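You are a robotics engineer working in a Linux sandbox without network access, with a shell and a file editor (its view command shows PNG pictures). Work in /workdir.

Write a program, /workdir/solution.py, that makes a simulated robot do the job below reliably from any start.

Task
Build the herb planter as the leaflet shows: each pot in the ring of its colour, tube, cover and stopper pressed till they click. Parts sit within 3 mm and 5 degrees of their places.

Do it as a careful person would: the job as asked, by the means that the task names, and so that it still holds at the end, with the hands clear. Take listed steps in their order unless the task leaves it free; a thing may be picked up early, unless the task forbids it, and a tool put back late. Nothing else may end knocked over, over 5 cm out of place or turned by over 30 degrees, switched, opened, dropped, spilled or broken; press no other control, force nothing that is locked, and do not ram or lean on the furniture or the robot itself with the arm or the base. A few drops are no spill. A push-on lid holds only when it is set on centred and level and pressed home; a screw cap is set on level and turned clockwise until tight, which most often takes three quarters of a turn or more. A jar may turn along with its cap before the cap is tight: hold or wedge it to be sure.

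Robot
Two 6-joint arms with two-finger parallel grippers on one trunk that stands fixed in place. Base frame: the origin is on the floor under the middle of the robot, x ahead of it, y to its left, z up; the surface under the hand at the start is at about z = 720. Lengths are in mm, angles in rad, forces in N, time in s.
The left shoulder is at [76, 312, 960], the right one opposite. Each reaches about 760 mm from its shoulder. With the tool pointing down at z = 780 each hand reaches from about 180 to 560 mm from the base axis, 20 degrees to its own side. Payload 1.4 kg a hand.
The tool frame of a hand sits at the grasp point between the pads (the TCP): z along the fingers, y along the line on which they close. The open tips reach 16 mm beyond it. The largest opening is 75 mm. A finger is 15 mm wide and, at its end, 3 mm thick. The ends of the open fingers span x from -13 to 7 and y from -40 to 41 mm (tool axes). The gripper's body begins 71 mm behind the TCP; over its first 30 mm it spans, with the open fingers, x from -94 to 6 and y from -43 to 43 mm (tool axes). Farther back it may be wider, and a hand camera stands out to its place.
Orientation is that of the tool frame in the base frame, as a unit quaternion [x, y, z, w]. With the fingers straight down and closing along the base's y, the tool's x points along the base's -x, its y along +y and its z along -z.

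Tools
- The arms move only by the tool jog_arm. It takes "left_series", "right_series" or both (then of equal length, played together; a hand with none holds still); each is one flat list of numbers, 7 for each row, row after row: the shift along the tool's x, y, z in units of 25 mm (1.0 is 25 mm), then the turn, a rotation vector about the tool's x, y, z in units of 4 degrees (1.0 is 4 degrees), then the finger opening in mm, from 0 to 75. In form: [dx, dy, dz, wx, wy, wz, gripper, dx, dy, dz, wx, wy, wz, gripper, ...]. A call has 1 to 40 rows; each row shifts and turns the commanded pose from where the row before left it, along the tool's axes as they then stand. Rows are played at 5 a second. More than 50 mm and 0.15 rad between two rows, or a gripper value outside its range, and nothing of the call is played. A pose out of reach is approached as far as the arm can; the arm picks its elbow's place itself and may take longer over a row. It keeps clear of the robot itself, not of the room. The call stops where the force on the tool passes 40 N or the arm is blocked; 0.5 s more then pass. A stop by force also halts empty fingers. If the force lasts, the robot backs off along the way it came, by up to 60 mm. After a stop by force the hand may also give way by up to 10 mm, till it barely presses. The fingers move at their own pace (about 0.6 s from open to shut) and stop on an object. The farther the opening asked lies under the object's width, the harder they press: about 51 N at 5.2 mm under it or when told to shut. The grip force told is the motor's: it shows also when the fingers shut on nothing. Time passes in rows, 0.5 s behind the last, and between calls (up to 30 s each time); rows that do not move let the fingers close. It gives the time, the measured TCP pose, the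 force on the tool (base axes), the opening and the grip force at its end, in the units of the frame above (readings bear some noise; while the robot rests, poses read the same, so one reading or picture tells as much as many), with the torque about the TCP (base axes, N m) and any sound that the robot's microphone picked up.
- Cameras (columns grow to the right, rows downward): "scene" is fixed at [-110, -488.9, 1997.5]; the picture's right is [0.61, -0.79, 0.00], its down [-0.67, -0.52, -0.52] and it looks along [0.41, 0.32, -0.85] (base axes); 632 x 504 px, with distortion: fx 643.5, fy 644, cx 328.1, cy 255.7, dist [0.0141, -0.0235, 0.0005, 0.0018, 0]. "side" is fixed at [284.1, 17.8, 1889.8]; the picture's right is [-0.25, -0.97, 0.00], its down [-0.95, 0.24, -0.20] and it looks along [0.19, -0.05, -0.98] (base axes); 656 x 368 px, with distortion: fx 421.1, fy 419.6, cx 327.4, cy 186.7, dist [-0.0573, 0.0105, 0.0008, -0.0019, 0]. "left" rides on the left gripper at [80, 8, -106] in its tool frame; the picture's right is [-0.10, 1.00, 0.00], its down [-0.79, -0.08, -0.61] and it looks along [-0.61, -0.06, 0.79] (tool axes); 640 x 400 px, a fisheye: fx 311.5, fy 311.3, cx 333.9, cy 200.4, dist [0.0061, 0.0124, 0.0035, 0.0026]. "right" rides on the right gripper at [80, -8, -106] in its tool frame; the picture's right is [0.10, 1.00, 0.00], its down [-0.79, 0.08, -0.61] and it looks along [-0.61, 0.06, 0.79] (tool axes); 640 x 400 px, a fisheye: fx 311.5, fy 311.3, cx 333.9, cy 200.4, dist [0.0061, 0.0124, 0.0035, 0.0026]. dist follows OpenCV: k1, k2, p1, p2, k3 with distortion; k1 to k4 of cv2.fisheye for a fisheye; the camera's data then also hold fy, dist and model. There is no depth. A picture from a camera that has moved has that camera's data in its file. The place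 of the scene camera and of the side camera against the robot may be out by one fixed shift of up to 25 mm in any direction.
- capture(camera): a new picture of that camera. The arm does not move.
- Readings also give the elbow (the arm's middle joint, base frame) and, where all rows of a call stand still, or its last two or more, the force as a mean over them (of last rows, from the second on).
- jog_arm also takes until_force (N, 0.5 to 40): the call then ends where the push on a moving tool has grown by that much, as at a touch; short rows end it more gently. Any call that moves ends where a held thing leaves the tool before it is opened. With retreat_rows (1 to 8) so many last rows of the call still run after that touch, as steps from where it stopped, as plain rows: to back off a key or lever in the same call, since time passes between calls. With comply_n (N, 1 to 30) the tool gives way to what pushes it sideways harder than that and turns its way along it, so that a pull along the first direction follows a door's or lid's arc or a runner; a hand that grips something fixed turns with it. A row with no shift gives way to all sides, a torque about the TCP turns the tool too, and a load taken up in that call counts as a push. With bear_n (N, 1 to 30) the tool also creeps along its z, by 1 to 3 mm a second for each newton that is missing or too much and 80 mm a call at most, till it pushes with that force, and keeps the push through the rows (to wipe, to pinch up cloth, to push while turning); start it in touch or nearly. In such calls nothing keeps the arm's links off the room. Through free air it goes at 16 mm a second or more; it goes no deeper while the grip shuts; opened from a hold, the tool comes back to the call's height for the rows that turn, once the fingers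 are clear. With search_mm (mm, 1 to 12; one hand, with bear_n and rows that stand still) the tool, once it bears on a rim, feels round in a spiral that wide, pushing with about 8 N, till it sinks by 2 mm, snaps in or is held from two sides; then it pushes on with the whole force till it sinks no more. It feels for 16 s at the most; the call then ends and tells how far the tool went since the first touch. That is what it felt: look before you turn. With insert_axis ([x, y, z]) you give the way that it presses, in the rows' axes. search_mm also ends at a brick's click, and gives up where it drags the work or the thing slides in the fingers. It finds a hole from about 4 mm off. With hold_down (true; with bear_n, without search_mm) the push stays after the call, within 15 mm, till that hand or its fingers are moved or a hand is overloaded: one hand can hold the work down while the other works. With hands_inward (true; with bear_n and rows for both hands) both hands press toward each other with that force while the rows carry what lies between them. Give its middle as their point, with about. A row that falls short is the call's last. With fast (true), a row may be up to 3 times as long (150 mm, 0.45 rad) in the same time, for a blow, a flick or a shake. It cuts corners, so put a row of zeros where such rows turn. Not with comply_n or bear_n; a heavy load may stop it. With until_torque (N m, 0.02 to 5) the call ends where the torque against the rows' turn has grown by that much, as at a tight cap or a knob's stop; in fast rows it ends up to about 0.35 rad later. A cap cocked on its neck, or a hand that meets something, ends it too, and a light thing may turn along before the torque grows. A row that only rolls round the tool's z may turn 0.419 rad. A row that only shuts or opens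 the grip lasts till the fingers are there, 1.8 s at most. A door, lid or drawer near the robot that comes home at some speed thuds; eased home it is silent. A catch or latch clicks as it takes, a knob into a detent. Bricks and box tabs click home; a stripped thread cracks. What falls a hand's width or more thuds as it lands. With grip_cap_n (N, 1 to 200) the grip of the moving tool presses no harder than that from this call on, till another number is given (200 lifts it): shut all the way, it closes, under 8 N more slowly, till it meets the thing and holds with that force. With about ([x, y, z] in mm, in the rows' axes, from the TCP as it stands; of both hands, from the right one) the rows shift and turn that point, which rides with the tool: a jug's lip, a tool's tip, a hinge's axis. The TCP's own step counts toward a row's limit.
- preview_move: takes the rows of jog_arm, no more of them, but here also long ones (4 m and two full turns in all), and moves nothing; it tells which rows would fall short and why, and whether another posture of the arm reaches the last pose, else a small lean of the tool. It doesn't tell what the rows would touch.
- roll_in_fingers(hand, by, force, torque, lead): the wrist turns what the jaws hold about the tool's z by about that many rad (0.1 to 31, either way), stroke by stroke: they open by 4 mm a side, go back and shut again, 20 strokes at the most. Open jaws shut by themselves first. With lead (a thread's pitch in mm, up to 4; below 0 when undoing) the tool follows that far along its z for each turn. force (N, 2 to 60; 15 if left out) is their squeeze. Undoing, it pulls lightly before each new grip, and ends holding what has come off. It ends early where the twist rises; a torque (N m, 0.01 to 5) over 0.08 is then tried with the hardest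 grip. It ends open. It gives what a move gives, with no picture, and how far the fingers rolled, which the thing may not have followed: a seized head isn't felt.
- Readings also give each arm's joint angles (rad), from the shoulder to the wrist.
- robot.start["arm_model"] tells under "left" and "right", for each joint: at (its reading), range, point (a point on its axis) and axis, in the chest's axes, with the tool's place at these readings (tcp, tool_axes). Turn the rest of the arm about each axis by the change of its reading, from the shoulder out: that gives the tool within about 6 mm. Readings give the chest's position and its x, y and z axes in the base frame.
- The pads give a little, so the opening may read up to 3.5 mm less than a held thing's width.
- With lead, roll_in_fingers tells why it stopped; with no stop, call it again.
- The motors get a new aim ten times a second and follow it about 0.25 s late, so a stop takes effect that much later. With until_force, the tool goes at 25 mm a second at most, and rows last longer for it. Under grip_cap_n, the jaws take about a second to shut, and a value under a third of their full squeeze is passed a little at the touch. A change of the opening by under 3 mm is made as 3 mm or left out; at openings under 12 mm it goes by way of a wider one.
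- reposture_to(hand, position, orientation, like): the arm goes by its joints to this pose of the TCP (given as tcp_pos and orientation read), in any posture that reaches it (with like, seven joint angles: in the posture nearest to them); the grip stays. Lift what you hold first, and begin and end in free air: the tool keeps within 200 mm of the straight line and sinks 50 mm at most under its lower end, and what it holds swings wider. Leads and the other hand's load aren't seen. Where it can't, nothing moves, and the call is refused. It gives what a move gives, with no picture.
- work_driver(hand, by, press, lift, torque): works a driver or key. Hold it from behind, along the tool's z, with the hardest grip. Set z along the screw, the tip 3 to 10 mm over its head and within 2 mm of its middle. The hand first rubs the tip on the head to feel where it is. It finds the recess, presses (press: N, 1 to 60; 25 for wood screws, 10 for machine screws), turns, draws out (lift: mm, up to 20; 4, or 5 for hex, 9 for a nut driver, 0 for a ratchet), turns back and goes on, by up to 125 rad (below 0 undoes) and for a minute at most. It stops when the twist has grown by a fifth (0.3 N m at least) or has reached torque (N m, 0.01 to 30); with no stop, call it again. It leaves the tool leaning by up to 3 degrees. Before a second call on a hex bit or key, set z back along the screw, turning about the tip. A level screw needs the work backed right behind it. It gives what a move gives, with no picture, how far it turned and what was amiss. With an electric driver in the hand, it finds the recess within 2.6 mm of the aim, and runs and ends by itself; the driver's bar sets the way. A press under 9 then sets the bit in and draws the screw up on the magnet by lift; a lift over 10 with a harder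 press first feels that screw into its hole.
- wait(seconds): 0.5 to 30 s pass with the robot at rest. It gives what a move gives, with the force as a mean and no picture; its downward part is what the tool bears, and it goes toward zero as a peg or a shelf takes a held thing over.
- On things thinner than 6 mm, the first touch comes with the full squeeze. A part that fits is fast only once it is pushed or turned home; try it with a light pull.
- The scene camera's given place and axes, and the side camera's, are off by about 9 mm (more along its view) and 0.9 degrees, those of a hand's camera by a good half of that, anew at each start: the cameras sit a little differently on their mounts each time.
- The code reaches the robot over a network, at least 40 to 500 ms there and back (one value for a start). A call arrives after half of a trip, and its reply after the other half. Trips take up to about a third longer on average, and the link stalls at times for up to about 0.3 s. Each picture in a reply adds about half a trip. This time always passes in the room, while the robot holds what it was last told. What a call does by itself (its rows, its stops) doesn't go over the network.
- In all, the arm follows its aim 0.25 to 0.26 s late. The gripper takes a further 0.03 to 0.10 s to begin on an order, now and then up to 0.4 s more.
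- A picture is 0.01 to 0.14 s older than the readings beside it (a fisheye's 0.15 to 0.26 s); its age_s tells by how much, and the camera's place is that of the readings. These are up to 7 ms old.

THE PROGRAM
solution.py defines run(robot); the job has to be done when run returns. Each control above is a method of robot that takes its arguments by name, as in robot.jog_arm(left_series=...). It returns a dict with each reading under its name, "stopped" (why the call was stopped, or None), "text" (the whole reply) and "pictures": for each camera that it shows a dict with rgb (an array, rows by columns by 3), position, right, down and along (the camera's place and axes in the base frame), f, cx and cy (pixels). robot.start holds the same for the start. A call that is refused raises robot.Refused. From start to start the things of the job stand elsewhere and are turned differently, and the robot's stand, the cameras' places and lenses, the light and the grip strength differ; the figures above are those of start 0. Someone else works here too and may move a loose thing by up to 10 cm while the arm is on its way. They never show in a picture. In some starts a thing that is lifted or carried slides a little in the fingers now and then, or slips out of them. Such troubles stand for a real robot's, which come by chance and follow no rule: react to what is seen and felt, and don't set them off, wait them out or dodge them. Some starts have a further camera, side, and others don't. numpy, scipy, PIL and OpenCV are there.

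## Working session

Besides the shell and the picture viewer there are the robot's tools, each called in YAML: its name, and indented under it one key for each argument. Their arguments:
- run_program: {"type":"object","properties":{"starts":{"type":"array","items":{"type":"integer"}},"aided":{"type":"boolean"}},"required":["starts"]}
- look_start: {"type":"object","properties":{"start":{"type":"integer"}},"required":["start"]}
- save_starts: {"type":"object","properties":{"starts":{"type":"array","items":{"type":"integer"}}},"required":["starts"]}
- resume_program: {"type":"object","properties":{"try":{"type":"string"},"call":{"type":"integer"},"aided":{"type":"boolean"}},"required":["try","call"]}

Start 0 reads:
time_s: 0.0
left_tcp_pos: [310.5, 537.8, 952.7]
left_orientation: [-0.005, 1.0, 0.008, 0.001]
left_force: [0.7, -0.2, 0.2]
left_torque: [0.03, 0.01, -0.01]
left_gripper_width: 74.9
left_grip_force: 0.0
left_joint angles: [-0.675, 0.405, 0.0, 1.445, 1.281, 1.583, -0.667]
left_elbow: [156.7, 377.0, 1203.1]
right_tcp_pos: [305.7, -129.9, 1002.9]
right_orientation: [-0.005, 1.0, 0.006, 0.0]
right_force: [-0.1, -0.5, -0.2]
right_torque: [0.0, 0.0, -0.02]
right_gripper_width: 74.9
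right_grip_force: 0.1
right_joint angles: [0.527, 0.246, 0.0, 1.457, 1.433, 1.56, 0.515]
right_elbow: [133.0, -258.0, 1216.1]
chest position: [-0.1, 0.1, 959.8]
chest axes: [[1.0, -0.0004, 0.0], [0.0004, 1.0, 0.0], [0.0, 0.0, 1.0]]
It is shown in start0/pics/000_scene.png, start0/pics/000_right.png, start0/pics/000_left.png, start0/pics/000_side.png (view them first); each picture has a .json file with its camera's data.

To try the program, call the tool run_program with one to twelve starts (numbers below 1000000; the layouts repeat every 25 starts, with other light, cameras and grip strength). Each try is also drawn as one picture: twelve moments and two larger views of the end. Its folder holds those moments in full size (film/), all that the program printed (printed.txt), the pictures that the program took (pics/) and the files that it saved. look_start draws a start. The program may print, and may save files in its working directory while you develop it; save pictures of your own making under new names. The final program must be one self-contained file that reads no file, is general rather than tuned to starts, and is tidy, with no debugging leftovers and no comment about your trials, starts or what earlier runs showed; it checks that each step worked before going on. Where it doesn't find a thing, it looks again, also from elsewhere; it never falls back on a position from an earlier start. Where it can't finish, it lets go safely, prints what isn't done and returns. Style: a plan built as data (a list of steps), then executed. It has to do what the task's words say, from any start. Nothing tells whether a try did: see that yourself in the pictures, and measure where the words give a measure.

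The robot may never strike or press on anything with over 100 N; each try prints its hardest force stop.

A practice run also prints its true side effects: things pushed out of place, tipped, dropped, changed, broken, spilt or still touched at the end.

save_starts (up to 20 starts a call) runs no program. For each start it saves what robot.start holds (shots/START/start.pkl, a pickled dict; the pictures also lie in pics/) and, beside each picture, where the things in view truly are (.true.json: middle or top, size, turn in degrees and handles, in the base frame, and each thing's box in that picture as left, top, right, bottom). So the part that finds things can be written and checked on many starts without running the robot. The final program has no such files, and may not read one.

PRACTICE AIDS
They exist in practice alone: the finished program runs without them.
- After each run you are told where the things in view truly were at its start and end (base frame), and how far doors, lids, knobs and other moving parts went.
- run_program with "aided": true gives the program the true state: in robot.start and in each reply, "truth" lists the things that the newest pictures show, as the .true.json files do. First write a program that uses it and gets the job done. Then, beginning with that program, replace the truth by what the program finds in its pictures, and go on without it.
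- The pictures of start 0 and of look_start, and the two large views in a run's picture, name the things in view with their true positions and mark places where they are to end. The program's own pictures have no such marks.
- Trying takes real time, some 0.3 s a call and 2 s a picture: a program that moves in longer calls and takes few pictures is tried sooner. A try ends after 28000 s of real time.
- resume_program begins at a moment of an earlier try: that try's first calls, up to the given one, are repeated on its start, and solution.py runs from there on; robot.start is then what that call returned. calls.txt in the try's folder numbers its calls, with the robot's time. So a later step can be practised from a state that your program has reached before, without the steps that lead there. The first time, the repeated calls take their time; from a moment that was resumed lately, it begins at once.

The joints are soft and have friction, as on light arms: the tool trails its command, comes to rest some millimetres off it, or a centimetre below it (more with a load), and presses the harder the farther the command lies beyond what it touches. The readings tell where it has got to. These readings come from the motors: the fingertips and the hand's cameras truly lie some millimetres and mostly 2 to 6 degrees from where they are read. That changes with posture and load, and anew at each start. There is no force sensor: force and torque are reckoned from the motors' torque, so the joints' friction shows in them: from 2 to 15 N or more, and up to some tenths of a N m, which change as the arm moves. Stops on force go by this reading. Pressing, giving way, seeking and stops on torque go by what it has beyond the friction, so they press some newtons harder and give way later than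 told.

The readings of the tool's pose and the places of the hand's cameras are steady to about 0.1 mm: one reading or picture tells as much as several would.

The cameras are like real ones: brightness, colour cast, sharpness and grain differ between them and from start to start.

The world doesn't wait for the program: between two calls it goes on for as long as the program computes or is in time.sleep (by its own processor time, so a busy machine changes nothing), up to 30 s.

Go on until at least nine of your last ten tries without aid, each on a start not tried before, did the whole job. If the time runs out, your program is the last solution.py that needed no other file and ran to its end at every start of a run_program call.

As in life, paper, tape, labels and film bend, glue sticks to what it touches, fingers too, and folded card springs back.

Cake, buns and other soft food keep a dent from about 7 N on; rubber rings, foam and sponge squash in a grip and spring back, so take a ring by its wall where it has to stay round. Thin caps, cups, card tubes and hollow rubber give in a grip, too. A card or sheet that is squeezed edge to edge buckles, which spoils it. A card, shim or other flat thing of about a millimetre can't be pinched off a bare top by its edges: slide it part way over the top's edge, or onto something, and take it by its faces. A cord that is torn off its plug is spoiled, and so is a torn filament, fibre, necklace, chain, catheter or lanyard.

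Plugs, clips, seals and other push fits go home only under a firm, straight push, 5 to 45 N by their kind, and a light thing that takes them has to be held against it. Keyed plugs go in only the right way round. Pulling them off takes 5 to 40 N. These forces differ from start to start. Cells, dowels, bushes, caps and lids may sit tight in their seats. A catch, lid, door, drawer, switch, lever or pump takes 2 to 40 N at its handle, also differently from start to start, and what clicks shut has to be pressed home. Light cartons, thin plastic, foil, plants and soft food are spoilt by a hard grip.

```bash
cd /workdir; ls -laR . | head -50; cat start0/pics/*.json; nproc; free -g; python3 -V; pip list 2>/dev/null
```

```text
.:
total 16
drwxr-xr-x  4 agent agent 4096 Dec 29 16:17 .
drwxr-xr-x 22 root  root  4096 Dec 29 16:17 ..
drwxr-xr-x  2 agent agent 4096 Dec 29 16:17 pics
drwxr-xr-x  3 agent agent 4096 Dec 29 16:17 start0

./pics:
total 8
drwxr-xr-x 2 agent agent 4096 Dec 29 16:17 .
drwxr-xr-x 4 agent agent 4096 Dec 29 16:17 ..

./start0:
total 12
drwxr-xr-x 3 agent agent 4096 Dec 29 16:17 .
drwxr-xr-x 4 agent agent 4096 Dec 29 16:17 ..
drwxr-xr-x 2 agent agent 4096 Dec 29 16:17 pics

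./start0/pics:
total 1616
drwxr-xr-x 2 agent agent   4096 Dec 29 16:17 .
drwxr-xr-x 3 agent agent   4096 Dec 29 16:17 ..
-rw-r--r-- 1 agent agent    268 Jan  1  1970 000_left.json
-rw-r--r-- 1 agent agent 354162 Jan  1  1970 000_left.png
-rw-r--r-- 1 agent agent    271 Jan  1  1970 000_right.json
-rw-r--r-- 1 agent agent 405115 Jan  1  1970 000_right.png
-rw-r--r-- 1 agent agent    276 Jan  1  1970 000_scene.json
-rw-r--r-- 1 agent agent 513103 Jan  1  1970 000_scene.png
-rw-r--r-- 1 agent agent    274 Jan  1  1970 000_side.json
-rw-r--r-- 1 agent agent 352036 Jan  1  1970 000_side.png
{"position": [230.8, 543.4, 1059.0], "right": [0.0881, 0.996, 0.0153], "down": [0.7862, -0.079, 0.6129], "along": [0.6117, -0.0419, -0.79], "f": 311.5, "cx": 333.9, "cy": 200.4, "fy": 311.3, "dist": [0.0061, 0.0124, 0.0035, 0.0026], "model": "fisheye", "age_s": 0.214}{"position": [225.6, -139.6, 1109.0], "right": [-0.1088, 0.994, 0.0113], "down": [0.7859, 0.0791, 0.6133], "along": [0.6087, 0.0756, -0.7898], "f": 311.5, "cx": 333.9, "cy": 200.4, "fy": 311.3, "dist": [0.0061, 0.0124, 0.0035, 0.0026], "model": "fisheye", "age_s": 0.221}{"position": [-110.0, -488.9, 1997.5], "right": [0.6129, -0.7902, 0.0], "down": [-0.6741, -0.5229, -0.5217], "along": [0.4122, 0.3197, -0.8531], "f": 643.5, "cx": 328.1, "cy": 255.7, "fy": 644.0, "dist": [0.0141, -0.0235, 0.0005, 0.0018, 0], "model": "radial", "age_s": 0.032}{"position": [284.1, 17.8, 1889.8], "right": [-0.2472, -0.969, 0.0], "down": [-0.9503, 0.2424, -0.1954], "along": [0.1893, -0.0483, -0.9807], "f": 421.1, "cx": 327.4, "cy": 186.7, "fy": 419.6, "dist": [-0.0573, 0.0105, 0.0008, -0.0019, 0], "model": "radial", "age_s": 0.046}2
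               total        used        free      shared  buff/cache   available
Mem:               3           0           3           0           0           3
Swap:              0           0           0
Python 3.13.15
```

View /workdir/start0/pics/000_scene.png

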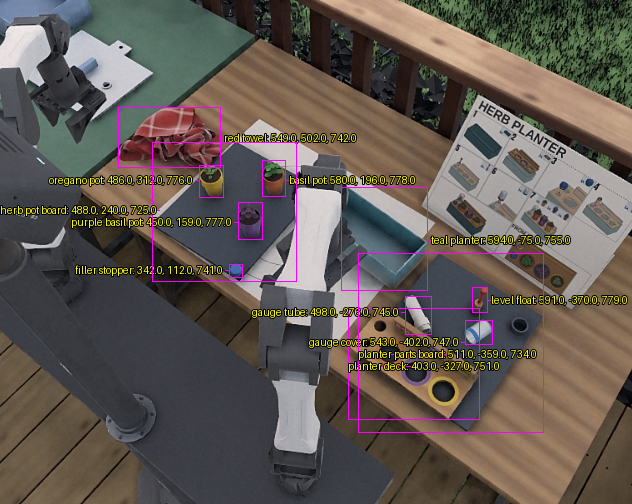

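View /workdir/start0/pics/000_right.png

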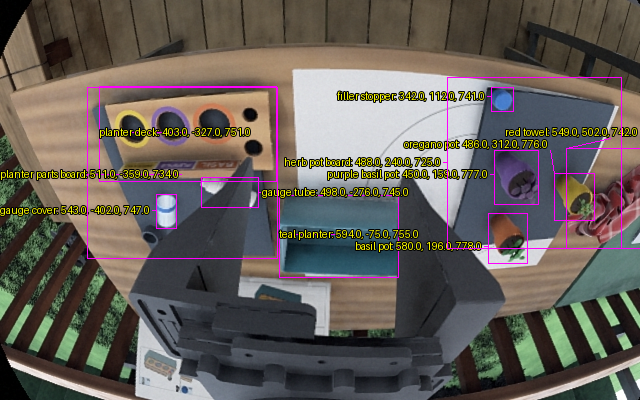

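View /workdir/start0/pics/000_left.png

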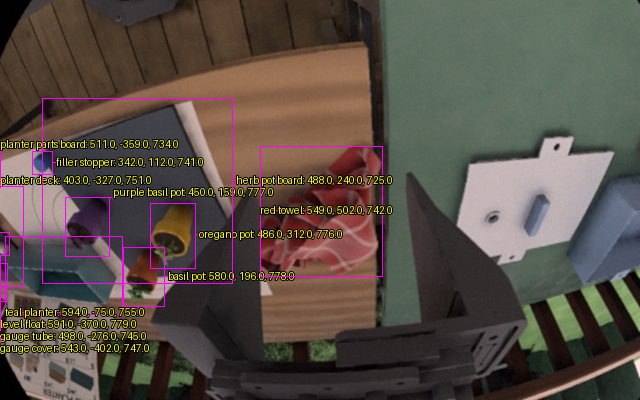

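View /workdir/start0/pics/000_side.png

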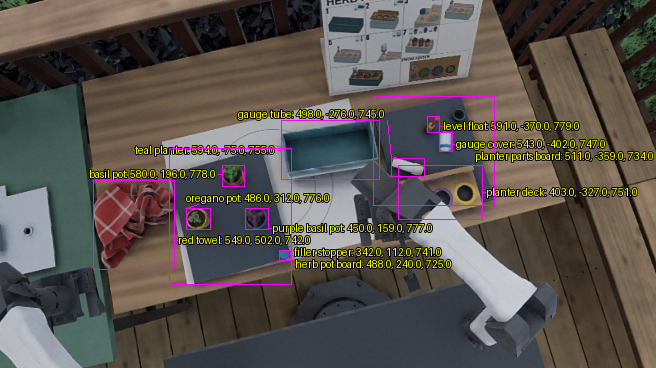

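save_starts:
  starts: [0,1,2,3,4,5,6,7,8,9,10,11,12]

```text
shots/0: start.pkl, pics/000_scene.true.json, pics/000_right.true.json, pics/000_left.true.json, pics/000_side.true.json
shots/1: start.pkl, pics/000_scene.true.json, pics/000_right.true.json, pics/000_left.true.json, pics/000_side.true.json
shots/2: start.pkl, pics/000_scene.true.json, pics/000_right.true.json, pics/000_left.true.json, pics/000_side.true.json
shots/3: start.pkl, pics/000_scene.true.json, pics/000_right.true.json, pics/000_left.true.json, pics/000_side.true.json
shots/4: start.pkl, pics/000_scene.true.json, pics/000_right.true.json, pics/000_left.true.json, pics/000_side.true.json
shots/5: start.pkl, pics/000_scene.true.json, pics/000_right.true.json, pics/000_left.true.json, pics/000_side.true.json
shots/6: start.pkl, pics/000_scene.true.json, pics/000_right.true.json, pics/000_left.true.json, pics/000_side.true.json
shots/7: start.pkl, pics/000_scene.true.json, pics/000_right.true.json, pics/000_left.true.json, pics/000_side.true.json
shots/8: start.pkl, pics/000_scene.true.json, pics/000_right.true.json, pics/000_left.true.json, pics/000_side.true.json
shots/9: start.pkl, pics/000_scene.true.json, pics/000_right.true.json, pics/000_left.true.json, pics/000_side.true.json
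shots/10: start.pkl, pics/000_scene.true.json, pics/000_right.true.json, pics/000_left.true.json, pics/000_side.true.json
shots/11: start.pkl, pics/000_scene.true.json, pics/000_right.true.json, pics/000_left.true.json, pics/000_side.true.json
shots/12: start.pkl, pics/000_scene.true.json, pics/000_right.true.json, pics/000_left.true.json, pics/000_side.true.json
```

look_start:
  start: 1

```text
time_s: 0.0
left_tcp_pos: [316.4, 238.6, 1021.5]
left_orientation: [0.004, 1.0, 0.004, 0.003]
left_force: [-0.2, -0.4, -0.1]
left_torque: [-0.01, 0.0, 0.01]
left_gripper_width: 75.0
left_grip_force: 0.1
left_joint angles: [0.206, 0.138, 0.0, 1.511, 1.487, 1.578, 0.199]
left_elbow: [115.1, 288.0, 1221.0]
right_tcp_pos: [266.5, -55.4, 999.3]
right_orientation: [-0.007, 1.0, 0.005, 0.003]
right_force: [-0.9, 0.1, -0.6]
right_torque: [-0.03, -0.03, 0.01]
right_gripper_width: 75.0
right_grip_force: 0.1
right_joint angles: [0.775, 0.298, 0.0, 1.403, 1.429, 1.569, 0.761]
right_elbow: [129.9, -232.0, 1211.9]
chest position: [-0.0, 0.1, 960.0]
chest axes: [[1.0, -0.0004, 0.0], [0.0004, 1.0, 0.0], [0.0, 0.0, 1.0]]
pictures: runs/002_start1/pics/000_scene.png, runs/002_start1/pics/000_right.png, runs/002_start1/pics/000_left.png, runs/002_start1/pics/000_side.png
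```

save_starts:
  starts: [13,14,15,16,17,18,19,20,21,22,23,24]

```text
shots/13: start.pkl, pics/000_scene.true.json, pics/000_right.true.json, pics/000_left.true.json, pics/000_side.true.json
shots/14: start.pkl, pics/000_scene.true.json, pics/000_right.true.json, pics/000_left.true.json, pics/000_side.true.json
shots/15: start.pkl, pics/000_scene.true.json, pics/000_right.true.json, pics/000_left.true.json, pics/000_side.true.json
shots/16: start.pkl, pics/000_scene.true.json, pics/000_right.true.json, pics/000_left.true.json, pics/000_side.true.json
shots/17: start.pkl, pics/000_scene.true.json, pics/000_right.true.json, pics/000_left.true.json, pics/000_side.true.json
shots/18: start.pkl, pics/000_scene.true.json, pics/000_right.true.json, pics/000_left.true.json, pics/000_side.true.json
shots/19: start.pkl, pics/000_scene.true.json, pics/000_right.true.json, pics/000_left.true.json, pics/000_side.true.json
shots/20: start.pkl, pics/000_scene.true.json, pics/000_right.true.json, pics/000_left.true.json, pics/000_side.true.json
shots/21: start.pkl, pics/000_scene.true.json, pics/000_right.true.json, pics/000_left.true.json, pics/000_side.true.json
shots/22: start.pkl, pics/000_scene.true.json, pics/000_right.true.json, pics/000_left.true.json, pics/000_side.true.json
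shots/23: start.pkl, pics/000_scene.true.json, pics/000_right.true.json, pics/000_left.true.json, pics/000_side.true.json
shots/24: start.pkl, pics/000_scene.true.json, pics/000_right.true.json, pics/000_left.true.json, pics/000_side.true.json
```

```bash
cd /workdir; ls shots/0 shots/0/pics; cat shots/0/pics/000_scene.true.json; echo; python3 -c "
import pickle
d=pickle.load(open('shots/0/start.pkl','rb'))
for k,v in d.items():
    if k=='pictures':
        for c,p in v.items(): print(c,{a:(b if a!='rgb' else b.shape) for a,b in p.items()})
    else: print(k,repr(v))
"; python3 -c "import cv2,scipy,numpy;print(cv2.__version__,scipy.__version__,numpy.__version__)"; which gcc g++ cc; python3 -c "import matplotlib"; python3 -c "import torch"; python3 -c "import sklearn"
```

```text
shots/0:
pics
start.pkl

shots/0/pics:
000_left.json
000_left.png
000_left.true.json
000_right.json
000_right.png
000_right.true.json
000_scene.json
000_scene.png
000_scene.true.json
000_side.json
000_side.png
000_side.true.json
{"time_s": 0.0, "things": [{"name": "teal planter", "centre": [594.0, -75.0, 755.0], "size": [250.0, 116.0, 70.0], "yaw": -95.0, "tilt": 0, "foot_top_z": [720.0, 790.0], "box": [341, 187, 427, 290]}, {"name": "planter deck", "centre": [403.0, -327.0, 751.0], "size": [250.0, 116.0, 43.0], "yaw": -91.0, "tilt": 0, "foot_top_z": [730.0, 773.0], "box": [348, 308, 479, 419]}, {"name": "basil pot", "centre": [580.0, 196.0, 778.0], "size": [54.0, 54.0, 95.0], "yaw": 60.0, "tilt": 0, "foot_top_z": [730.0, 825.0], "box": [262, 160, 285, 196]}, {"name": "purple basil pot", "centre": [450.0, 159.0, 777.0], "size": [54.0, 54.0, 93.0], "yaw": -12.0, "tilt": 0, "foot_top_z": [730.0, 823.0], "box": [238, 202, 262, 239]}, {"name": "oregano pot", "centre": [486.0, 312.0, 776.0], "size":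 [54.0, 54.0, 92.0], "yaw": -16.0, "tilt": 0, "foot_top_z": [730.0, 822.0], "box": [199, 165, 223, 197]}, {"name": "level float", "centre": [591.0, -370.0, 779.0], "size": [17.0, 17.0, 98.0], "yaw": -90.0, "tilt": 0, "foot_top_z": [730.0, 828.0], "box": [472, 287, 487, 312]}, {"name": "gauge tube", "centre": [498.0, -276.0, 745.0], "size": [32.0, 30.0, 86.0], "yaw": -33.0, "tilt": 88, "foot_top_z": [728.0, 761.0], "box": [405, 296, 431, 334]}, {"name": "gauge cover", "centre": [543.0, -402.0, 747.0], "size": [34.0, 34.0, 49.0], "yaw": 162.0, "tilt": 90, "foot_top_z": [730.0, 764.0], "box": [465, 320, 492, 344]}, {"name": "filler stopper", "centre": [342.0, 112.0, 741.0], "size": [27.0, 27.0, 23.0], "yaw": 136.0, "tilt": 0, "foot_top_z": [730.0, 753.0], "box": [229, 264, 242, 277]}, {"name": "red towel", "centre": [549.0, 502.0, 742.0], "corners": [[592.0, 391.0, 734.0], [650.0, 538.0, 728.0], [435.0, 603.0, 726.0], [506.0, 397.0, 746.0]], "top_z": 780.0, "own_corners": [[506.0, 397.0, 746.0], [638.0, 437.0, 723.0], [559.0, 464.0, 780.0], [450.0, 609.0, 723.0]], "lies_open": 0.19, "box": [118, 107, 220, 167]}, {"name": "planter parts board", "centre": [511.0, -359.0, 734.0], "size": [270.0, 320.0, 28.0], "yaw": -90.0, "tilt": 0, "foot_top_z": [720.0, 748.0], "box": [358, 253, 543, 432]}, {"name": "herb pot board", "centre": [488.0, 240.0, 725.0], "size": [270.0, 320.0, 10.0], "yaw": -88.0, "tilt": 0, "foot_top_z": [720.0, 730.0], "box": [152, 142, 296, 281]}]}
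stopped None
text 'time_s: 0.0\nleft_tcp_pos: [310.5, 537.8, 952.7]\nleft_orientation: [-0.005, 1.0, 0.008, 0.001]\nleft_force: [0.7, -0.2, 0.2]\nleft_torque: [0.03, 0.01, -0.01]\nleft_gripper_width: 74.9\nleft_grip_force: 0.0\nleft_joint angles: [-0.675, 0.405, 0.0, 1.445, 1.281, 1.583, -0.667]\nleft_elbow: [156.7, 377.0, 1203.1]\nright_tcp_pos: [305.7, -129.9, 1002.9]\nright_orientation: [-0.005, 1.0, 0.006, 0.0]\nright_force: [-0.1, -0.5, -0.2]\nright_torque: [0.0, 0.0, -0.02]\nright_gripper_width: 74.9\nright_grip_force: 0.1\nright_joint angles: [0.527, 0.246, 0.0, 1.457, 1.433, 1.56, 0.515]\nright_elbow: [133.0, -258.0, 1216.1]\nchest position: [-0.1, 0.1, 959.8]\nchest axes: [[1.0, -0.0004, 0.0], [0.0004, 1.0, 0.0], [0.0, 0.0, 1.0]]'
time_s 0.0
left_tcp_pos [310.5, 537.8, 952.7]
left_orientation [-0.005, 1.0, 0.008, 0.001]
left_force [0.7, -0.2, 0.2]
left_torque [0.03, 0.01, -0.01]
left_gripper_width 74.9
left_grip_force 0.0
left_joint angles [-0.675, 0.405, 0.0, 1.445, 1.281, 1.583, -0.667]
left_elbow [156.7, 377.0, 1203.1]
right_tcp_pos [305.7, -129.9, 1002.9]
right_orientation [-0.005, 1.0, 0.006, 0.0]
right_force [-0.1, -0.5, -0.2]
right_torque [0.0, 0.0, -0.02]
right_gripper_width 74.9
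right_grip_force 0.1
right_joint angles [0.527, 0.246, 0.0, 1.457, 1.433, 1.56, 0.515]
right_elbow [133.0, -258.0, 1216.1]
chest position [-0.1, 0.1, 959.8]
chest axes [[1.0, -0.0004, 0.0], [0.0004, 1.0, 0.0], [0.0, 0.0, 1.0]]
scene {'position': array([-110. , -488.9, 1997.5]), 'right': array([ 0.6129, -0.7902,  0.    ]), 'down': array([-0.6741, -0.5229, -0.5217]), 'along': array([ 0.4122,  0.3197, -0.8531]), 'f': 643.5, 'cx': 328.1, 'cy': 255.7, 'fy': 644.0, 'dist': array([ 0.0141, -0.0235,  0.0005,  0.0018,  0.    ]), 'model': 'radial', 'age_s': 0.032, 'rgb': (504, 632, 3)}
right {'position': array([ 225.6, -139.6, 1109. ]), 'right': array([-0.1088,  0.994 ,  0.0113]), 'down': array([0.7859, 0.0791, 0.6133]), 'along': array([ 0.6087,  0.0756, -0.7898]), 'f': 311.5, 'cx': 333.9, 'cy': 200.4, 'fy': 311.3, 'dist': array([0.0061, 0.0124, 0.0035, 0.0026]), 'model': 'fisheye', 'age_s': 0.221, 'rgb': (400, 640, 3)}
left {'position': array([ 230.8,  543.4, 1059. ]), 'right': array([0.0881, 0.996 , 0.0153]), 'down': array([ 0.7862, -0.079 ,  0.6129]), 'along': array([ 0.6117, -0.0419, -0.79  ]), 'f': 311.5, 'cx': 333.9, 'cy': 200.4, 'fy': 311.3, 'dist': array([0.0061, 0.0124, 0.0035, 0.0026]), 'model': 'fisheye', 'age_s': 0.214, 'rgb': (400, 640, 3)}
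side {'position': array([ 284.1,   17.8, 1889.8]), 'right': array([-0.2472, -0.969 ,  0.    ]), 'down': array([-0.9503,  0.2424, -0.1954]), 'along': array([ 0.1893, -0.0483, -0.9807]), 'f': 421.1, 'cx': 327.4, 'cy': 186.7, 'fy': 419.6, 'dist': array([-0.0573,  0.0105,  0.0008, -0.0019,  0.    ]), 'model': 'radial', 'age_s': 0.046, 'rgb': (368, 656, 3)}
arm_model {'left': {'at': [-0.67597, 0.40439, 0.0, 1.44478, 1.28072, 1.58214, -0.66602], 'range': [[-2.58309, 3.01942], [-1.53589, 2.05949], [0.0, 0.0], [0.03491, 3.05433], [-1.53589, 1.53589], [0.03491, 3.10669], [-2.05949, 2.05949]], 'point': [[60.0, 300.0, -40.9], [75.6, 312.5, 0.0], [75.6, 312.5, 0.0], [156.7, 377.5, 242.7], [353.3, 535.2, 233.0], [384.8, 560.5, 159.5], [354.0, 536.3, 123.7]], 'axis': [[0.0, 0.0, -1.0], [-0.6256, 0.7801, 0.0], [0.0, 0.0, 0.0], [-0.6256, 0.7801, 0.0], [-0.6256, 0.7801, 0.0], [0.7801, 0.6256, 0.0116], [-0.0019, -0.0161, 0.9999]], 'slides': [False, False, False, False, False, False, False], 'tcp': [310.3, 538.0, -7.3], 'tool_axes': [[-0.9999, -0.01, -0.002], [-0.0101, 0.9998, 0.0161], [0.0019, 0.0161, -0.9999]]}, 'right': {'at': [0.52744, 0.24539, 0.0, 1.45805, 1.43222, 1.56015, 0.51574], 'range': [[-2.58309, 3.01942], [-1.53589, 2.05949], [0.0, 0.0], [0.03491, 3.05433], [-1.53589, 1.53589], [0.03491, 3.10669], [-2.05949, 2.05949]], 'point': [[60.0, -300.0, -40.9], [77.3, -289.9, 0.0], [77.3, -289.9, 0.0], [132.7, -257.6, 256.1], [349.4, -131.4, 283.2], [383.9, -111.3, 209.4], [349.8, -130.8, 173.9]], 'axis': [[0.0, 0.0, 1.0], [-0.5033, 0.8641, 0.0], [0.0, 0.0, 0.0], [-0.5033, 0.8641, 0.0], [-0.5033, 0.8641, 0.0], [-0.8641, -0.5033, -0.006], [-0.0002, 0.0121, -0.9999]], 'slides': [False, False, False, False, False, False, False], 'tcp': [305.8, -129.7, 42.9], 'tool_axes': [[-0.9999, -0.0117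, 0.0], [-0.0117, 0.9999, 0.0121], [-0.0002, 0.0121, -0.9999]]}}
4.12.0 1.16.1 2.3.5which: no gcc in (/usr/local/sbin:/usr/local/bin:/usr/sbin:/usr/bin:/sbin:/bin)
which: no g++ in (/usr/local/sbin:/usr/local/bin:/usr/sbin:/usr/bin:/sbin:/bin)
which: no cc in (/usr/local/sbin:/usr/local/bin:/usr/sbin:/usr/bin:/sbin:/bin)
Traceback (most recent call last):
  File "<string>", line 1, in <module>
    import matplotlib
ModuleNotFoundError: No module named 'matplotlib'
Traceback (most recent call last):
  File "<string>", line 1, in <module>
    import torch
ModuleNotFoundError: No module named 'torch'
Traceback (most recent call last):
  File "<string>", line 1, in <module>
    import sklearn
ModuleNotFoundError: No module named 'sklearn'
```

View /workdir/runs/002_start1/pics/000_scene.png

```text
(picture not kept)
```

```bash
cd /workdir; cat > tab.py <<'E'
import json,pickle,glob,numpy as np
from PIL import Image
names={}
for s in range(25):
    d=pickle.load(open(f'shots/{s}/start.pkl','rb'))
    T={}
    for f in glob.glob(f'shots/{s}/pics/*.true.json'):
        for t in json.load(open(f))['things']: T[t['name']]=t
    print('== ',s,list(d['pictures']),d['left_tcp_pos'],d['right_tcp_pos'],np.round(d['pictures']['scene']['position']), d['pictures']['scene']['rgb'].shape, d['pictures']['scene']['f'])
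    for n,t in T.items():
        print('   ',n,[int(v) for v in t.get('centre',[])],[int(v) for v in t.get('size',[])],t.get('yaw'),t.get('tilt'),t.get('foot_top_z'))
E
python3 tab.py | head -210
```

```text
==  0 ['scene', 'right', 'left', 'side'] [310.5, 537.8, 952.7] [305.7, -129.9, 1002.9] [-110. -489. 1998.] (504, 632, 3) 643.5
    teal planter [594, -75, 755] [250, 116, 70] -95.0 0 [720.0, 790.0]
    planter deck [403, -327, 751] [250, 116, 43] -91.0 0 [730.0, 773.0]
    basil pot [580, 196, 778] [54, 54, 95] 60.0 0 [730.0, 825.0]
    purple basil pot [450, 159, 777] [54, 54, 93] -12.0 0 [730.0, 823.0]
    oregano pot [486, 312, 776] [54, 54, 92] -16.0 0 [730.0, 822.0]
    level float [591, -370, 779] [17, 17, 98] -90.0 0 [730.0, 828.0]
    gauge tube [498, -276, 745] [32, 30, 86] -33.0 88 [728.0, 761.0]
    gauge cover [543, -402, 747] [34, 34, 49] 162.0 90 [730.0, 764.0]
    filler stopper [342, 112, 741] [27, 27, 23] 136.0 0 [730.0, 753.0]
    red towel [549, 502, 742] [] None None None
    planter parts board [511, -359, 734] [270, 320, 28] -90.0 0 [720.0, 748.0]
    herb pot board [488, 240, 725] [270, 320, 10] -88.0 0 [720.0, 730.0]
==  1 ['scene', 'right', 'left', 'side'] [316.4, 238.6, 1021.5] [266.5, -55.4, 999.3] [  91. -964. 1605.] (504, 632, 3) 694.3
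    teal planter [565, 50, 755] [250, 116, 70] -90.0 0 [720.0, 790.0]
    planter deck [371, -239, 751] [250, 116, 43] -88.0 0 [730.0, 773.0]
    basil pot [564, 235, 778] [54, 54, 95] 58.0 0 [730.0, 825.0]
    purple basil pot [444, 236, 777] [54, 54, 93] -131.0 0 [730.0, 823.0]
    oregano pot [319, 229, 776] [54, 54, 92] 70.0 0 [730.0, 822.0]
    level float [532, -242, 779] [17, 17, 98] -88.0 0 [730.0, 828.0]
    gauge tube [467, -208, 745] [32, 30, 86] 160.0 88 [728.0, 761.0]
    gauge cover [493, -340, 747] [34, 34, 49] -100.0 90 [730.0, 764.0]
    filler stopper [566, 305, 741] [27, 27, 23] -83.0 0 [730.0, 753.0]
    herb pot board [457, 341, 725] [270, 320, 10] -92.0 0 [720.0, 730.0]
    planter parts board [451, -236, 734] [270, 320, 28] -88.0 0 [720.0, 748.0]
==  2 ['scene', 'right', 'left', 'side'] [320.0, 234.8, 1019.4] [260.0, -80.5, 990.0] [ 174. 1422. 1773.] (504, 632, 3) 694.3
    teal planter [544, -7, 755] [250, 116, 70] -90.0 0 [720.0, 790.0]
    planter deck [372, -290, 751] [250, 116, 43] -90.0 0 [730.0, 773.0]
    basil pot [536, 255, 778] [54, 54, 95] 154.0 0 [730.0, 825.0]
    purple basil pot [307, 180, 777] [54, 54, 93] -100.0 0 [730.0, 823.0]
    oregano pot [353, 371, 776] [54, 54, 92] -174.0 0 [730.0, 822.0]
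    level float [532, -299, 779] [17, 17, 98] -90.0 0 [730.0, 828.0]
    gauge tube [530, -368, 745] [32, 30, 86] 119.0 88 [728.0, 761.0]
    gauge cover [480, -250, 747] [34, 34, 49] -107.0 90 [730.0, 764.0]
    filler stopper [619, 156, 733] [27, 27, 23] -28.0 65 [714.0, 752.0]
    herb pot board [439, 286, 725] [270, 320, 10] -91.0 0 [720.0, 730.0]
    planter parts board [452, -290, 734] [270, 320, 28] -90.0 0 [720.0, 748.0]
==  3 ['scene', 'right', 'left', 'side'] [335.1, 211.2, 952.5] [280.3, -435.4, 951.2] [ 683.  467. 1595.] (504, 632, 3) 503.9
    teal planter [565, 0, 755] [250, 116, 70] -90.0 0 [720.0, 790.0]
    planter deck [349, -377, 751] [250, 116, 43] -128.0 0 [730.0, 773.0]
    basil pot [528, 302, 778] [54, 54, 95] 72.0 0 [730.0, 825.0]
    purple basil pot [394, 230, 777] [54, 54, 93] -99.0 0 [730.0, 823.0]
    oregano pot [624, 295, 776] [54, 54, 92] 91.0 0 [730.0, 822.0]
    level float [515, -314, 779] [17, 17, 98] -96.0 0 [730.0, 828.0]
    gauge tube [535, -365, 745] [32, 30, 86] -107.0 88 [728.0, 761.0]
    gauge cover [416, -175, 747] [34, 34, 49] -13.0 90 [730.0, 764.0]
    filler stopper [571, 194, 741] [27, 27, 23] -81.0 0 [730.0, 753.0]
    herb pot board [470, 282, 725] [270, 320, 10] -88.0 0 [720.0, 730.0]
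    planter parts board [436, -295, 734] [270, 320, 28] -96.0 0 [720.0, 748.0]
    red towel [499, 552, 742] [] None None None
==  4 ['scene', 'right', 'left', 'side'] [305.2, 134.6, 1000.8] [309.2, -120.9, 953.3] [ 665. -791. 1463.] (504, 632, 3) 558.0
    teal planter [551, -60, 755] [250, 116, 70] -99.0 0 [720.0, 790.0]
    planter deck [444, -403, 751] [250, 116, 43] -80.0 0 [730.0, 773.0]
    basil pot [553, 150, 778] [54, 54, 95] -88.0 0 [730.0, 825.0]
    purple basil pot [380, 187, 777] [54, 54, 93] 116.0 0 [730.0, 823.0]
    oregano pot [639, 231, 776] [54, 54, 92] 167.0 0 [730.0, 822.0]
    level float [575, -389, 779] [17, 17, 98] -90.0 0 [730.0, 828.0]
    gauge tube [559, -312, 745] [32, 30, 86] 155.0 88 [728.0, 761.0]
    gauge cover [562, -250, 747] [34, 34, 49] -162.0 90 [730.0, 764.0]
    filler stopper [558, 333, 741] [27, 27, 23] 131.0 0 [730.0, 753.0]
    herb pot board [508, 236, 725] [270, 320, 10] -91.0 0 [720.0, 730.0]
    planter parts board [495, -379, 734] [270, 320, 28] -90.0 0 [720.0, 748.0]
==  5 ['scene', 'right', 'left', 'side'] [376.4, 297.6, 953.3] [285.4, -427.9, 950.6] [ 172. -652. 1561.] (504, 632, 3) 559.1
    teal planter [546, -6, 755] [250, 116, 70] -84.0 0 [720.0, 790.0]
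    planter deck [368, -274, 751] [250, 116, 43] -93.0 0 [730.0, 773.0]
    basil pot [568, 169, 778] [54, 54, 95] 94.0 0 [730.0, 825.0]
    purple basil pot [309, 219, 777] [54, 54, 93] 119.0 0 [730.0, 823.0]
    oregano pot [347, 360, 776] [54, 54, 92] -122.0 0 [730.0, 822.0]
    level float [516, -329, 779] [17, 17, 98] -89.0 0 [730.0, 828.0]
    gauge tube [616, -408, 740] [32, 30, 86] -87.0 98 [715.0, 764.0]
    gauge cover [509, -402, 747] [34, 34, 49] -55.0 90 [724.0, 769.0]
    filler stopper [539, 369, 741] [27, 27, 23] -150.0 0 [730.0, 753.0]
    herb pot board [455, 290, 725] [270, 320, 10] -90.0 0 [720.0, 730.0]
    planter parts board [436, -321, 734] [270, 320, 28] -89.0 0 [720.0, 748.0]
    red towel [499, 552, 742] [] None None None
==  6 ['scene', 'right', 'left', 'side'] [324.7, 71.7, 955.6] [354.6, -293.4, 952.8] [ -39. -857. 1357.] (504, 632, 3) 526.9
    teal planter [519, -196, 755] [250, 116, 70] -92.0 0 [720.0, 790.0]
    planter deck [365, -496, 751] [250, 116, 43] -96.0 0 [730.0, 773.0]
    basil pot [310, 119, 778] [54, 54, 95] 42.0 0 [730.0, 825.0]
    purple basil pot [558, 240, 777] [54, 54, 93] 117.0 0 [730.0, 823.0]
    oregano pot [483, 37, 776] [54, 54, 92] -73.0 0 [730.0, 822.0]
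    level float [524, -522, 779] [17, 17, 98] -96.0 0 [730.0, 828.0]
    gauge tube [578, -546, 745] [32, 30, 86] 130.0 88 [728.0, 761.0]
    gauge cover [574, -426, 747] [34, 34, 49] -85.0 90 [730.0, 764.0]
    filler stopper [416, 23, 741] [27, 27, 23] -87.0 0 [730.0, 753.0]
    herb pot board [448, 143, 725] [270, 320, 10] -89.0 0 [720.0, 730.0]
    planter parts board [445, -504, 734] [270, 320, 28] -96.0 0 [720.0, 748.0]
    red towel [499, 402, 742] [] None None None
==  7 ['scene', 'right', 'left', 'side'] [290.8, 167.4, 1008.0] [309.5, -124.5, 953.1] [ 747.  541. 1354.] (504, 632, 3) 600.8
    teal planter [515, -50, 755] [250, 116, 70] -90.0 0 [720.0, 790.0]
    planter deck [290, -383, 751] [250, 116, 43] -91.0 0 [730.0, 773.0]
    basil pot [526, 211, 778] [54, 54, 95] -68.0 0 [730.0, 825.0]
    purple basil pot [393, 179, 777] [54, 54, 93] -94.0 0 [730.0, 823.0]
    oregano pot [554, 131, 776] [54, 54, 92] 97.0 0 [730.0, 822.0]
    level float [486, -364, 779] [17, 17, 98] -91.0 0 [730.0, 828.0]
    gauge tube [388, -386, 745] [32, 30, 86] 35.0 88 [728.0, 761.0]
    gauge cover [447, -297, 747] [34, 34, 49] -96.0 90 [730.0, 764.0]
    filler stopper [382, 249, 741] [27, 27, 23] -53.0 0 [730.0, 753.0]
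    herb pot board [418, 233, 725] [270, 320, 10] -89.0 0 [720.0, 730.0]
    planter parts board [406, -352, 734] [270, 320, 28] -91.0 0 [720.0, 748.0]
==  8 ['scene', 'right', 'left', 'side'] [300.5, 144.8, 979.1] [314.0, -105.1, 953.5] [ 750.  421. 1471.] (504, 632, 3) 518.3
    teal planter [565, 0, 755] [250, 116, 70] -90.0 0 [720.0, 790.0]
    planter deck [321, -317, 751] [250, 116, 43] -79.0 0 [730.0, 773.0]
    basil pot [531, 178, 778] [54, 54, 95] 119.0 0 [730.0, 825.0]
    purple basil pot [426, 164, 777] [54, 54, 93] 95.0 0 [730.0, 823.0]
    oregano pot [347, 106, 747] [54, 54, 92] 9.0 79 [711.0, 783.0]
    level float [525, -295, 779] [17, 17, 98] -84.0 0 [730.0, 828.0]
    gauge tube [509, -379, 745] [32, 30, 86] 144.0 88 [728.0, 761.0]
    gauge cover [440, -289, 747] [34, 34, 49] -38.0 90 [730.0, 764.0]
    filler stopper [367, 220, 741] [27, 27, 23] 117.0 0 [730.0, 753.0]
    herb pot board [431, 289, 725] [270, 320, 10] -91.0 0 [720.0, 730.0]
    planter parts board [444, -293, 734] [270, 320, 28] -84.0 0 [720.0, 748.0]
==  9 ['scene', 'right', 'left', 'side'] [339.1, 505.5, 953.0] [350.0, -180.9, 953.5] [-197. -603. 1978.] (504, 632, 3) 677.1
    teal planter [544, -113, 755] [250, 116, 70] -96.0 0 [720.0, 790.0]
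    planter deck [368, -457, 751] [250, 116, 43] -119.0 0 [730.0, 773.0]
    basil pot [531, 273, 778] [54, 54, 95] 84.0 0 [730.0, 825.0]
    purple basil pot [503, 146, 777] [54, 54, 93] -168.0 0 [730.0, 823.0]
    oregano pot [612, 101, 776] [54, 54, 92] 153.0 0 [730.0, 822.0]
    level float [511, -424, 779] [17, 17, 98] -92.0 0 [730.0, 828.0]
    gauge tube [571, -411, 745] [32, 30, 86] 99.0 88 [728.0, 761.0]
    gauge cover [578, -319, 747] [34, 34, 49] -129.0 90 [730.0, 764.0]
    filler stopper [358, 57, 741] [27, 27, 23] -159.0 0 [730.0, 753.0]
    red towel [499, 452, 742] [] None None None
    planter parts board [432, -411, 734] [270, 320, 28] -92.0 0 [720.0, 748.0]
    herb pot board [469, 183, 725] [270, 320, 10] -90.0 0 [720.0, 730.0]
    proofing box lid [525, 835, 739] [300, 298, 38] -90.0 0 [720.0, 758.0]
==  10 ['scene', 'right', 'left', 'side'] [295.0, 158.0, 976.5] [348.1, -491.5, 955.0] [ 166. -969. 1852.] (504, 632, 3) 694.3
    teal planter [546, -49, 755] [250, 116, 70] -83.0 0 [720.0, 790.0]
    planter deck [375, -388, 751] [250, 116, 43] 81.0 0 [730.0, 773.0]
    basil pot [296, 216, 778] [54, 54, 95] -118.0 0 [730.0, 825.0]
    purple basil pot [483, 165, 777] [54, 54, 93] -28.0 0 [730.0, 823.0]
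    oregano pot [384, 319, 776] [54, 54, 92] 113.0 0 [730.0, 822.0]
    level float [528, -370, 779] [17, 17, 98] -96.0 0 [730.0, 828.0]
    gauge tube [539, -420, 745] [32, 30, 86] 73.0 88 [728.0, 761.0]
    gauge cover [477, -442, 747] [34, 34, 49] 56.0 90 [730.0, 764.0]
    filler stopper [458, 296, 741] [27, 27, 23] 148.0 0 [730.0, 753.0]
    planter parts board [449, -352, 734] [270, 320, 28] -96.0 0 [720.0, 748.0]
    herb pot board [438, 236, 725] [270, 320, 10] -90.0 0 [720.0, 730.0]
==  11 ['scene', 'right', 'left', 'side'] [357.2, 226.9, 953.2] [276.9, -440.7, 980.0] [-167.  756. 2213.] (504, 632, 3) 694.3
    teal planter [515, -12, 755] [250, 116, 70] -89.0 0 [720.0, 790.0]
    planter deck [351, -325, 751] [250, 116, 43] -80.0 0 [730.0, 773.0]
    basil pot [687, 237, 747] [54, 54, 95] 80.0 79 [702.0, 792.0]
    purple basil pot [547, 213, 777] [54, 54, 93] 85.0 0 [730.0, 823.0]
    oregano pot [391, 108, 746] [54, 54, 92] -166.0 79 [701.0, 791.0]
    level float [524, -320, 779] [17, 17, 98] -85.0 0 [730.0, 828.0]
    gauge tube [535, -368, 745] [32, 30, 86] -46.0 88 [728.0, 761.0]
    gauge cover [590, -379, 747] [34, 34, 49] 144.0 90 [730.0, 764.0]
    filler stopper [531, 329, 741] [27, 27, 23] -93.0 0 [730.0, 753.0]
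    herb pot board [455, 290, 725] [270, 320, 10] -90.0 0 [720.0, 730.0]
    planter parts board [444, -318, 734] [270, 320, 28] -85.0 0 [720.0, 748.0]
    red towel [499, 552, 742] [] None None None
==  12 ['scene', 'right', 'left', 'side'] [317.9, 238.8, 1025.3] [361.4, -467.2, 954.2] [1030.  167. 1580.] (504, 632, 3) 485.2
    teal planter [546, -13, 755] [250, 116, 70] -93.0 0 [720.0, 790.0]
    planter deck [363, -328, 751] [250, 116, 43] -102.0 0 [730.0, 773.0]
    basil pot [528, 385, 778] [54, 54, 95] -91.0 0 [730.0, 825.0]
    purple basil pot [348, 269, 777] [54, 54, 93] 134.0 0 [730.0, 823.0]
    oregano pot [405, 161, 776] [54, 54, 92] 46.0 0 [730.0, 822.0]
    level float [530, -315, 779] [17, 17, 98] -93.0 0 [730.0, 828.0]
    gauge tube [490, -373, 745] [32, 30, 86] -60.0 88 [728.0, 761.0]
    gauge cover [538, -207, 747] [34, 34, 49] -10.0 90 [730.0, 764.0]
    filler stopper [366, 400, 741] [27, 27, 23] -101.0 0 [730.0, 753.0]
    planter parts board [451, -300, 734] [270, 320, 28] -93.0 0 [720.0, 748.0]
    herb pot board [436, 291, 725] [270, 320, 10] -91.0 0 [720.0, 730.0]
==  13 ['scene', 'right', 'left', 'side'] [324.2, 267.9, 952.5] [361.7, -466.2, 952.6] [ 713. -641. 1523.] (504, 632, 3) 486.4
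    teal planter [515, 0, 755] [250, 116, 70] -90.0 0 [720.0, 790.0]
    planter deck [270, -291, 751] [250, 116, 43] 76.0 0 [730.0, 773.0]
    basil pot [415, 156, 778] [54, 54, 95] 180.0 0 [730.0, 825.0]
    purple basil pot [650, 233, 746] [54, 54, 93] -80.0 79 [701.0, 792.0]
    oregano pot [307, 220, 776] [54, 54, 92] 180.0 0 [730.0, 822.0]
    level float [468, -311, 779] [17, 17, 98] -96.0 0 [730.0, 828.0]
    gauge tube [513, -183, 744] [32, 30, 86] 62.0 87 [727.0, 762.0]
    gauge cover [484, -363, 747] [34, 34, 49] -164.0 90 [730.0, 764.0]
    filler stopper [338, 319, 741] [27, 27, 23] 51.0 0 [730.0, 753.0]
    herb pot board [413, 281, 725] [270, 320, 10] -88.0 0 [720.0, 730.0]
    planter parts board [390, -292, 734] [270, 320, 28] -96.0 0 [720.0, 748.0]
    red towel [449, 552, 742] [] None None None
==  14 ['scene', 'right', 'left', 'side'] [335.8, 210.4, 985.1] [309.5, -120.7, 991.8] [ 831. -464. 1673.] (504, 632, 3) 528.0
    teal planter [515, -50, 755] [250, 116, 70] -90.0 0 [720.0, 790.0]
    planter deck [263, -396, 750] [250, 116, 43] 94.0 6 [718.0, 782.0]
    basil pot [470, 201, 778] [54, 54, 95] 169.0 0 [730.0, 825.0]
    purple basil pot [331, 312, 777] [54, 54, 93] 61.0 0 [730.0, 823.0]
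    oregano pot [623, 328, 746] [54, 54, 92] -98.0 79 [701.0, 791.0]
    level float [469, -343, 779] [17, 17, 98] -86.0 0 [730.0, 828.0]
    gauge tube [508, -292, 745] [32, 30, 86] 164.0 88 [728.0, 761.0]
    gauge cover [283, -231, 747] [34, 34, 49] -38.0 90 [730.0, 764.0]
    filler stopper [344, 166, 741] [27, 27, 23] 141.0 0 [730.0, 753.0]
    herb pot board [405, 240, 725] [270, 320, 10] -90.0 0 [720.0, 730.0]
    planter parts board [388, -339, 734] [270, 320, 28] -86.0 0 [720.0, 748.0]
    red towel [449, 502, 742] [] None None None
==  15 ['scene', 'right', 'left', 'side'] [299.2, 149.1, 989.9] [270.5, -449.8, 983.3] [ 992.  329. 1345.] (504, 632, 3) 540.6
    teal planter [538, -74, 755] [250, 116, 70] -95.0 0 [720.0, 790.0]
    planter deck [327, -264, 751] [250, 116, 43] -92.0 0 [730.0, 773.0]
    basil pot [445, 233, 778] [54, 54, 95] -27.0 0 [730.0, 825.0]
    purple basil pot [458, 110, 777] [54, 54, 93] 13.0 0 [730.0, 823.0]
    oregano pot [376, 123, 776] [54, 54, 92] -57.0 0 [730.0, 822.0]
    level float [513, -419, 779] [17, 17, 98] -91.0 0 [730.0, 828.0]
    gauge tube [571, -295, 744] [32, 30, 86] 46.0 87 [727.0, 762.0]
    gauge cover [465, -438, 747] [34, 34, 49] 19.0 90 [730.0, 764.0]
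    filler stopper [535, 257, 741] [27, 27, 23] -19.0 0 [730.0, 753.0]
    planter parts board [433, -407, 734] [270, 320, 28] -91.0 0 [720.0, 748.0]
    herb pot board [455, 240, 725] [270, 320, 10] -90.0 0 [720.0, 730.0]
==  16 ['scene', 'right', 'left', 'side'] [308.6, 249.7, 977.7] [294.4, -415.4, 1000.4] [ 430. -776. 1418.] (504, 632, 3) 473.8
    teal planter [541, -6, 755] [250, 116, 70] -89.0 0 [720.0, 790.0]
    planter deck [360, -329, 751] [250, 116, 43] 121.0 0 [730.0, 773.0]
    basil pot [525, 391, 778] [54, 54, 95] 82.0 0 [730.0, 825.0]
    purple basil pot [596, 332, 777] [54, 54, 93] 175.0 0 [730.0, 823.0]
    oregano pot [332, 289, 776] [54, 54, 92] 53.0 0 [730.0, 822.0]
    level float [513, -311, 779] [17, 17, 98] -93.0 0 [730.0, 828.0]
    gauge tube [554, -364, 745] [32, 30, 86] -142.0 88 [728.0, 761.0]
    gauge cover [548, -251, 747] [34, 34, 49] -32.0 90 [730.0, 764.0]
```

```bash
cd /workdir; mkdir -p v; python3 -c "
from PIL import Image
import pickle
for k,rng in enumerate([range(0,9),range(9,18),range(18,25)]):
    im=Image.new('RGB',(640*3,510*3))
    for i,s in enumerate(rng):
        d=pickle.load(open(f'shots/{s}/start.pkl','rb'))
        im.paste(Image.fromarray(d['pictures']['scene']['rgb']),(640*(i%3),510*(i//3)))
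    im.save(f'v/scenes{k}.jpg',quality=90)
"
```

```text
(no output)
```

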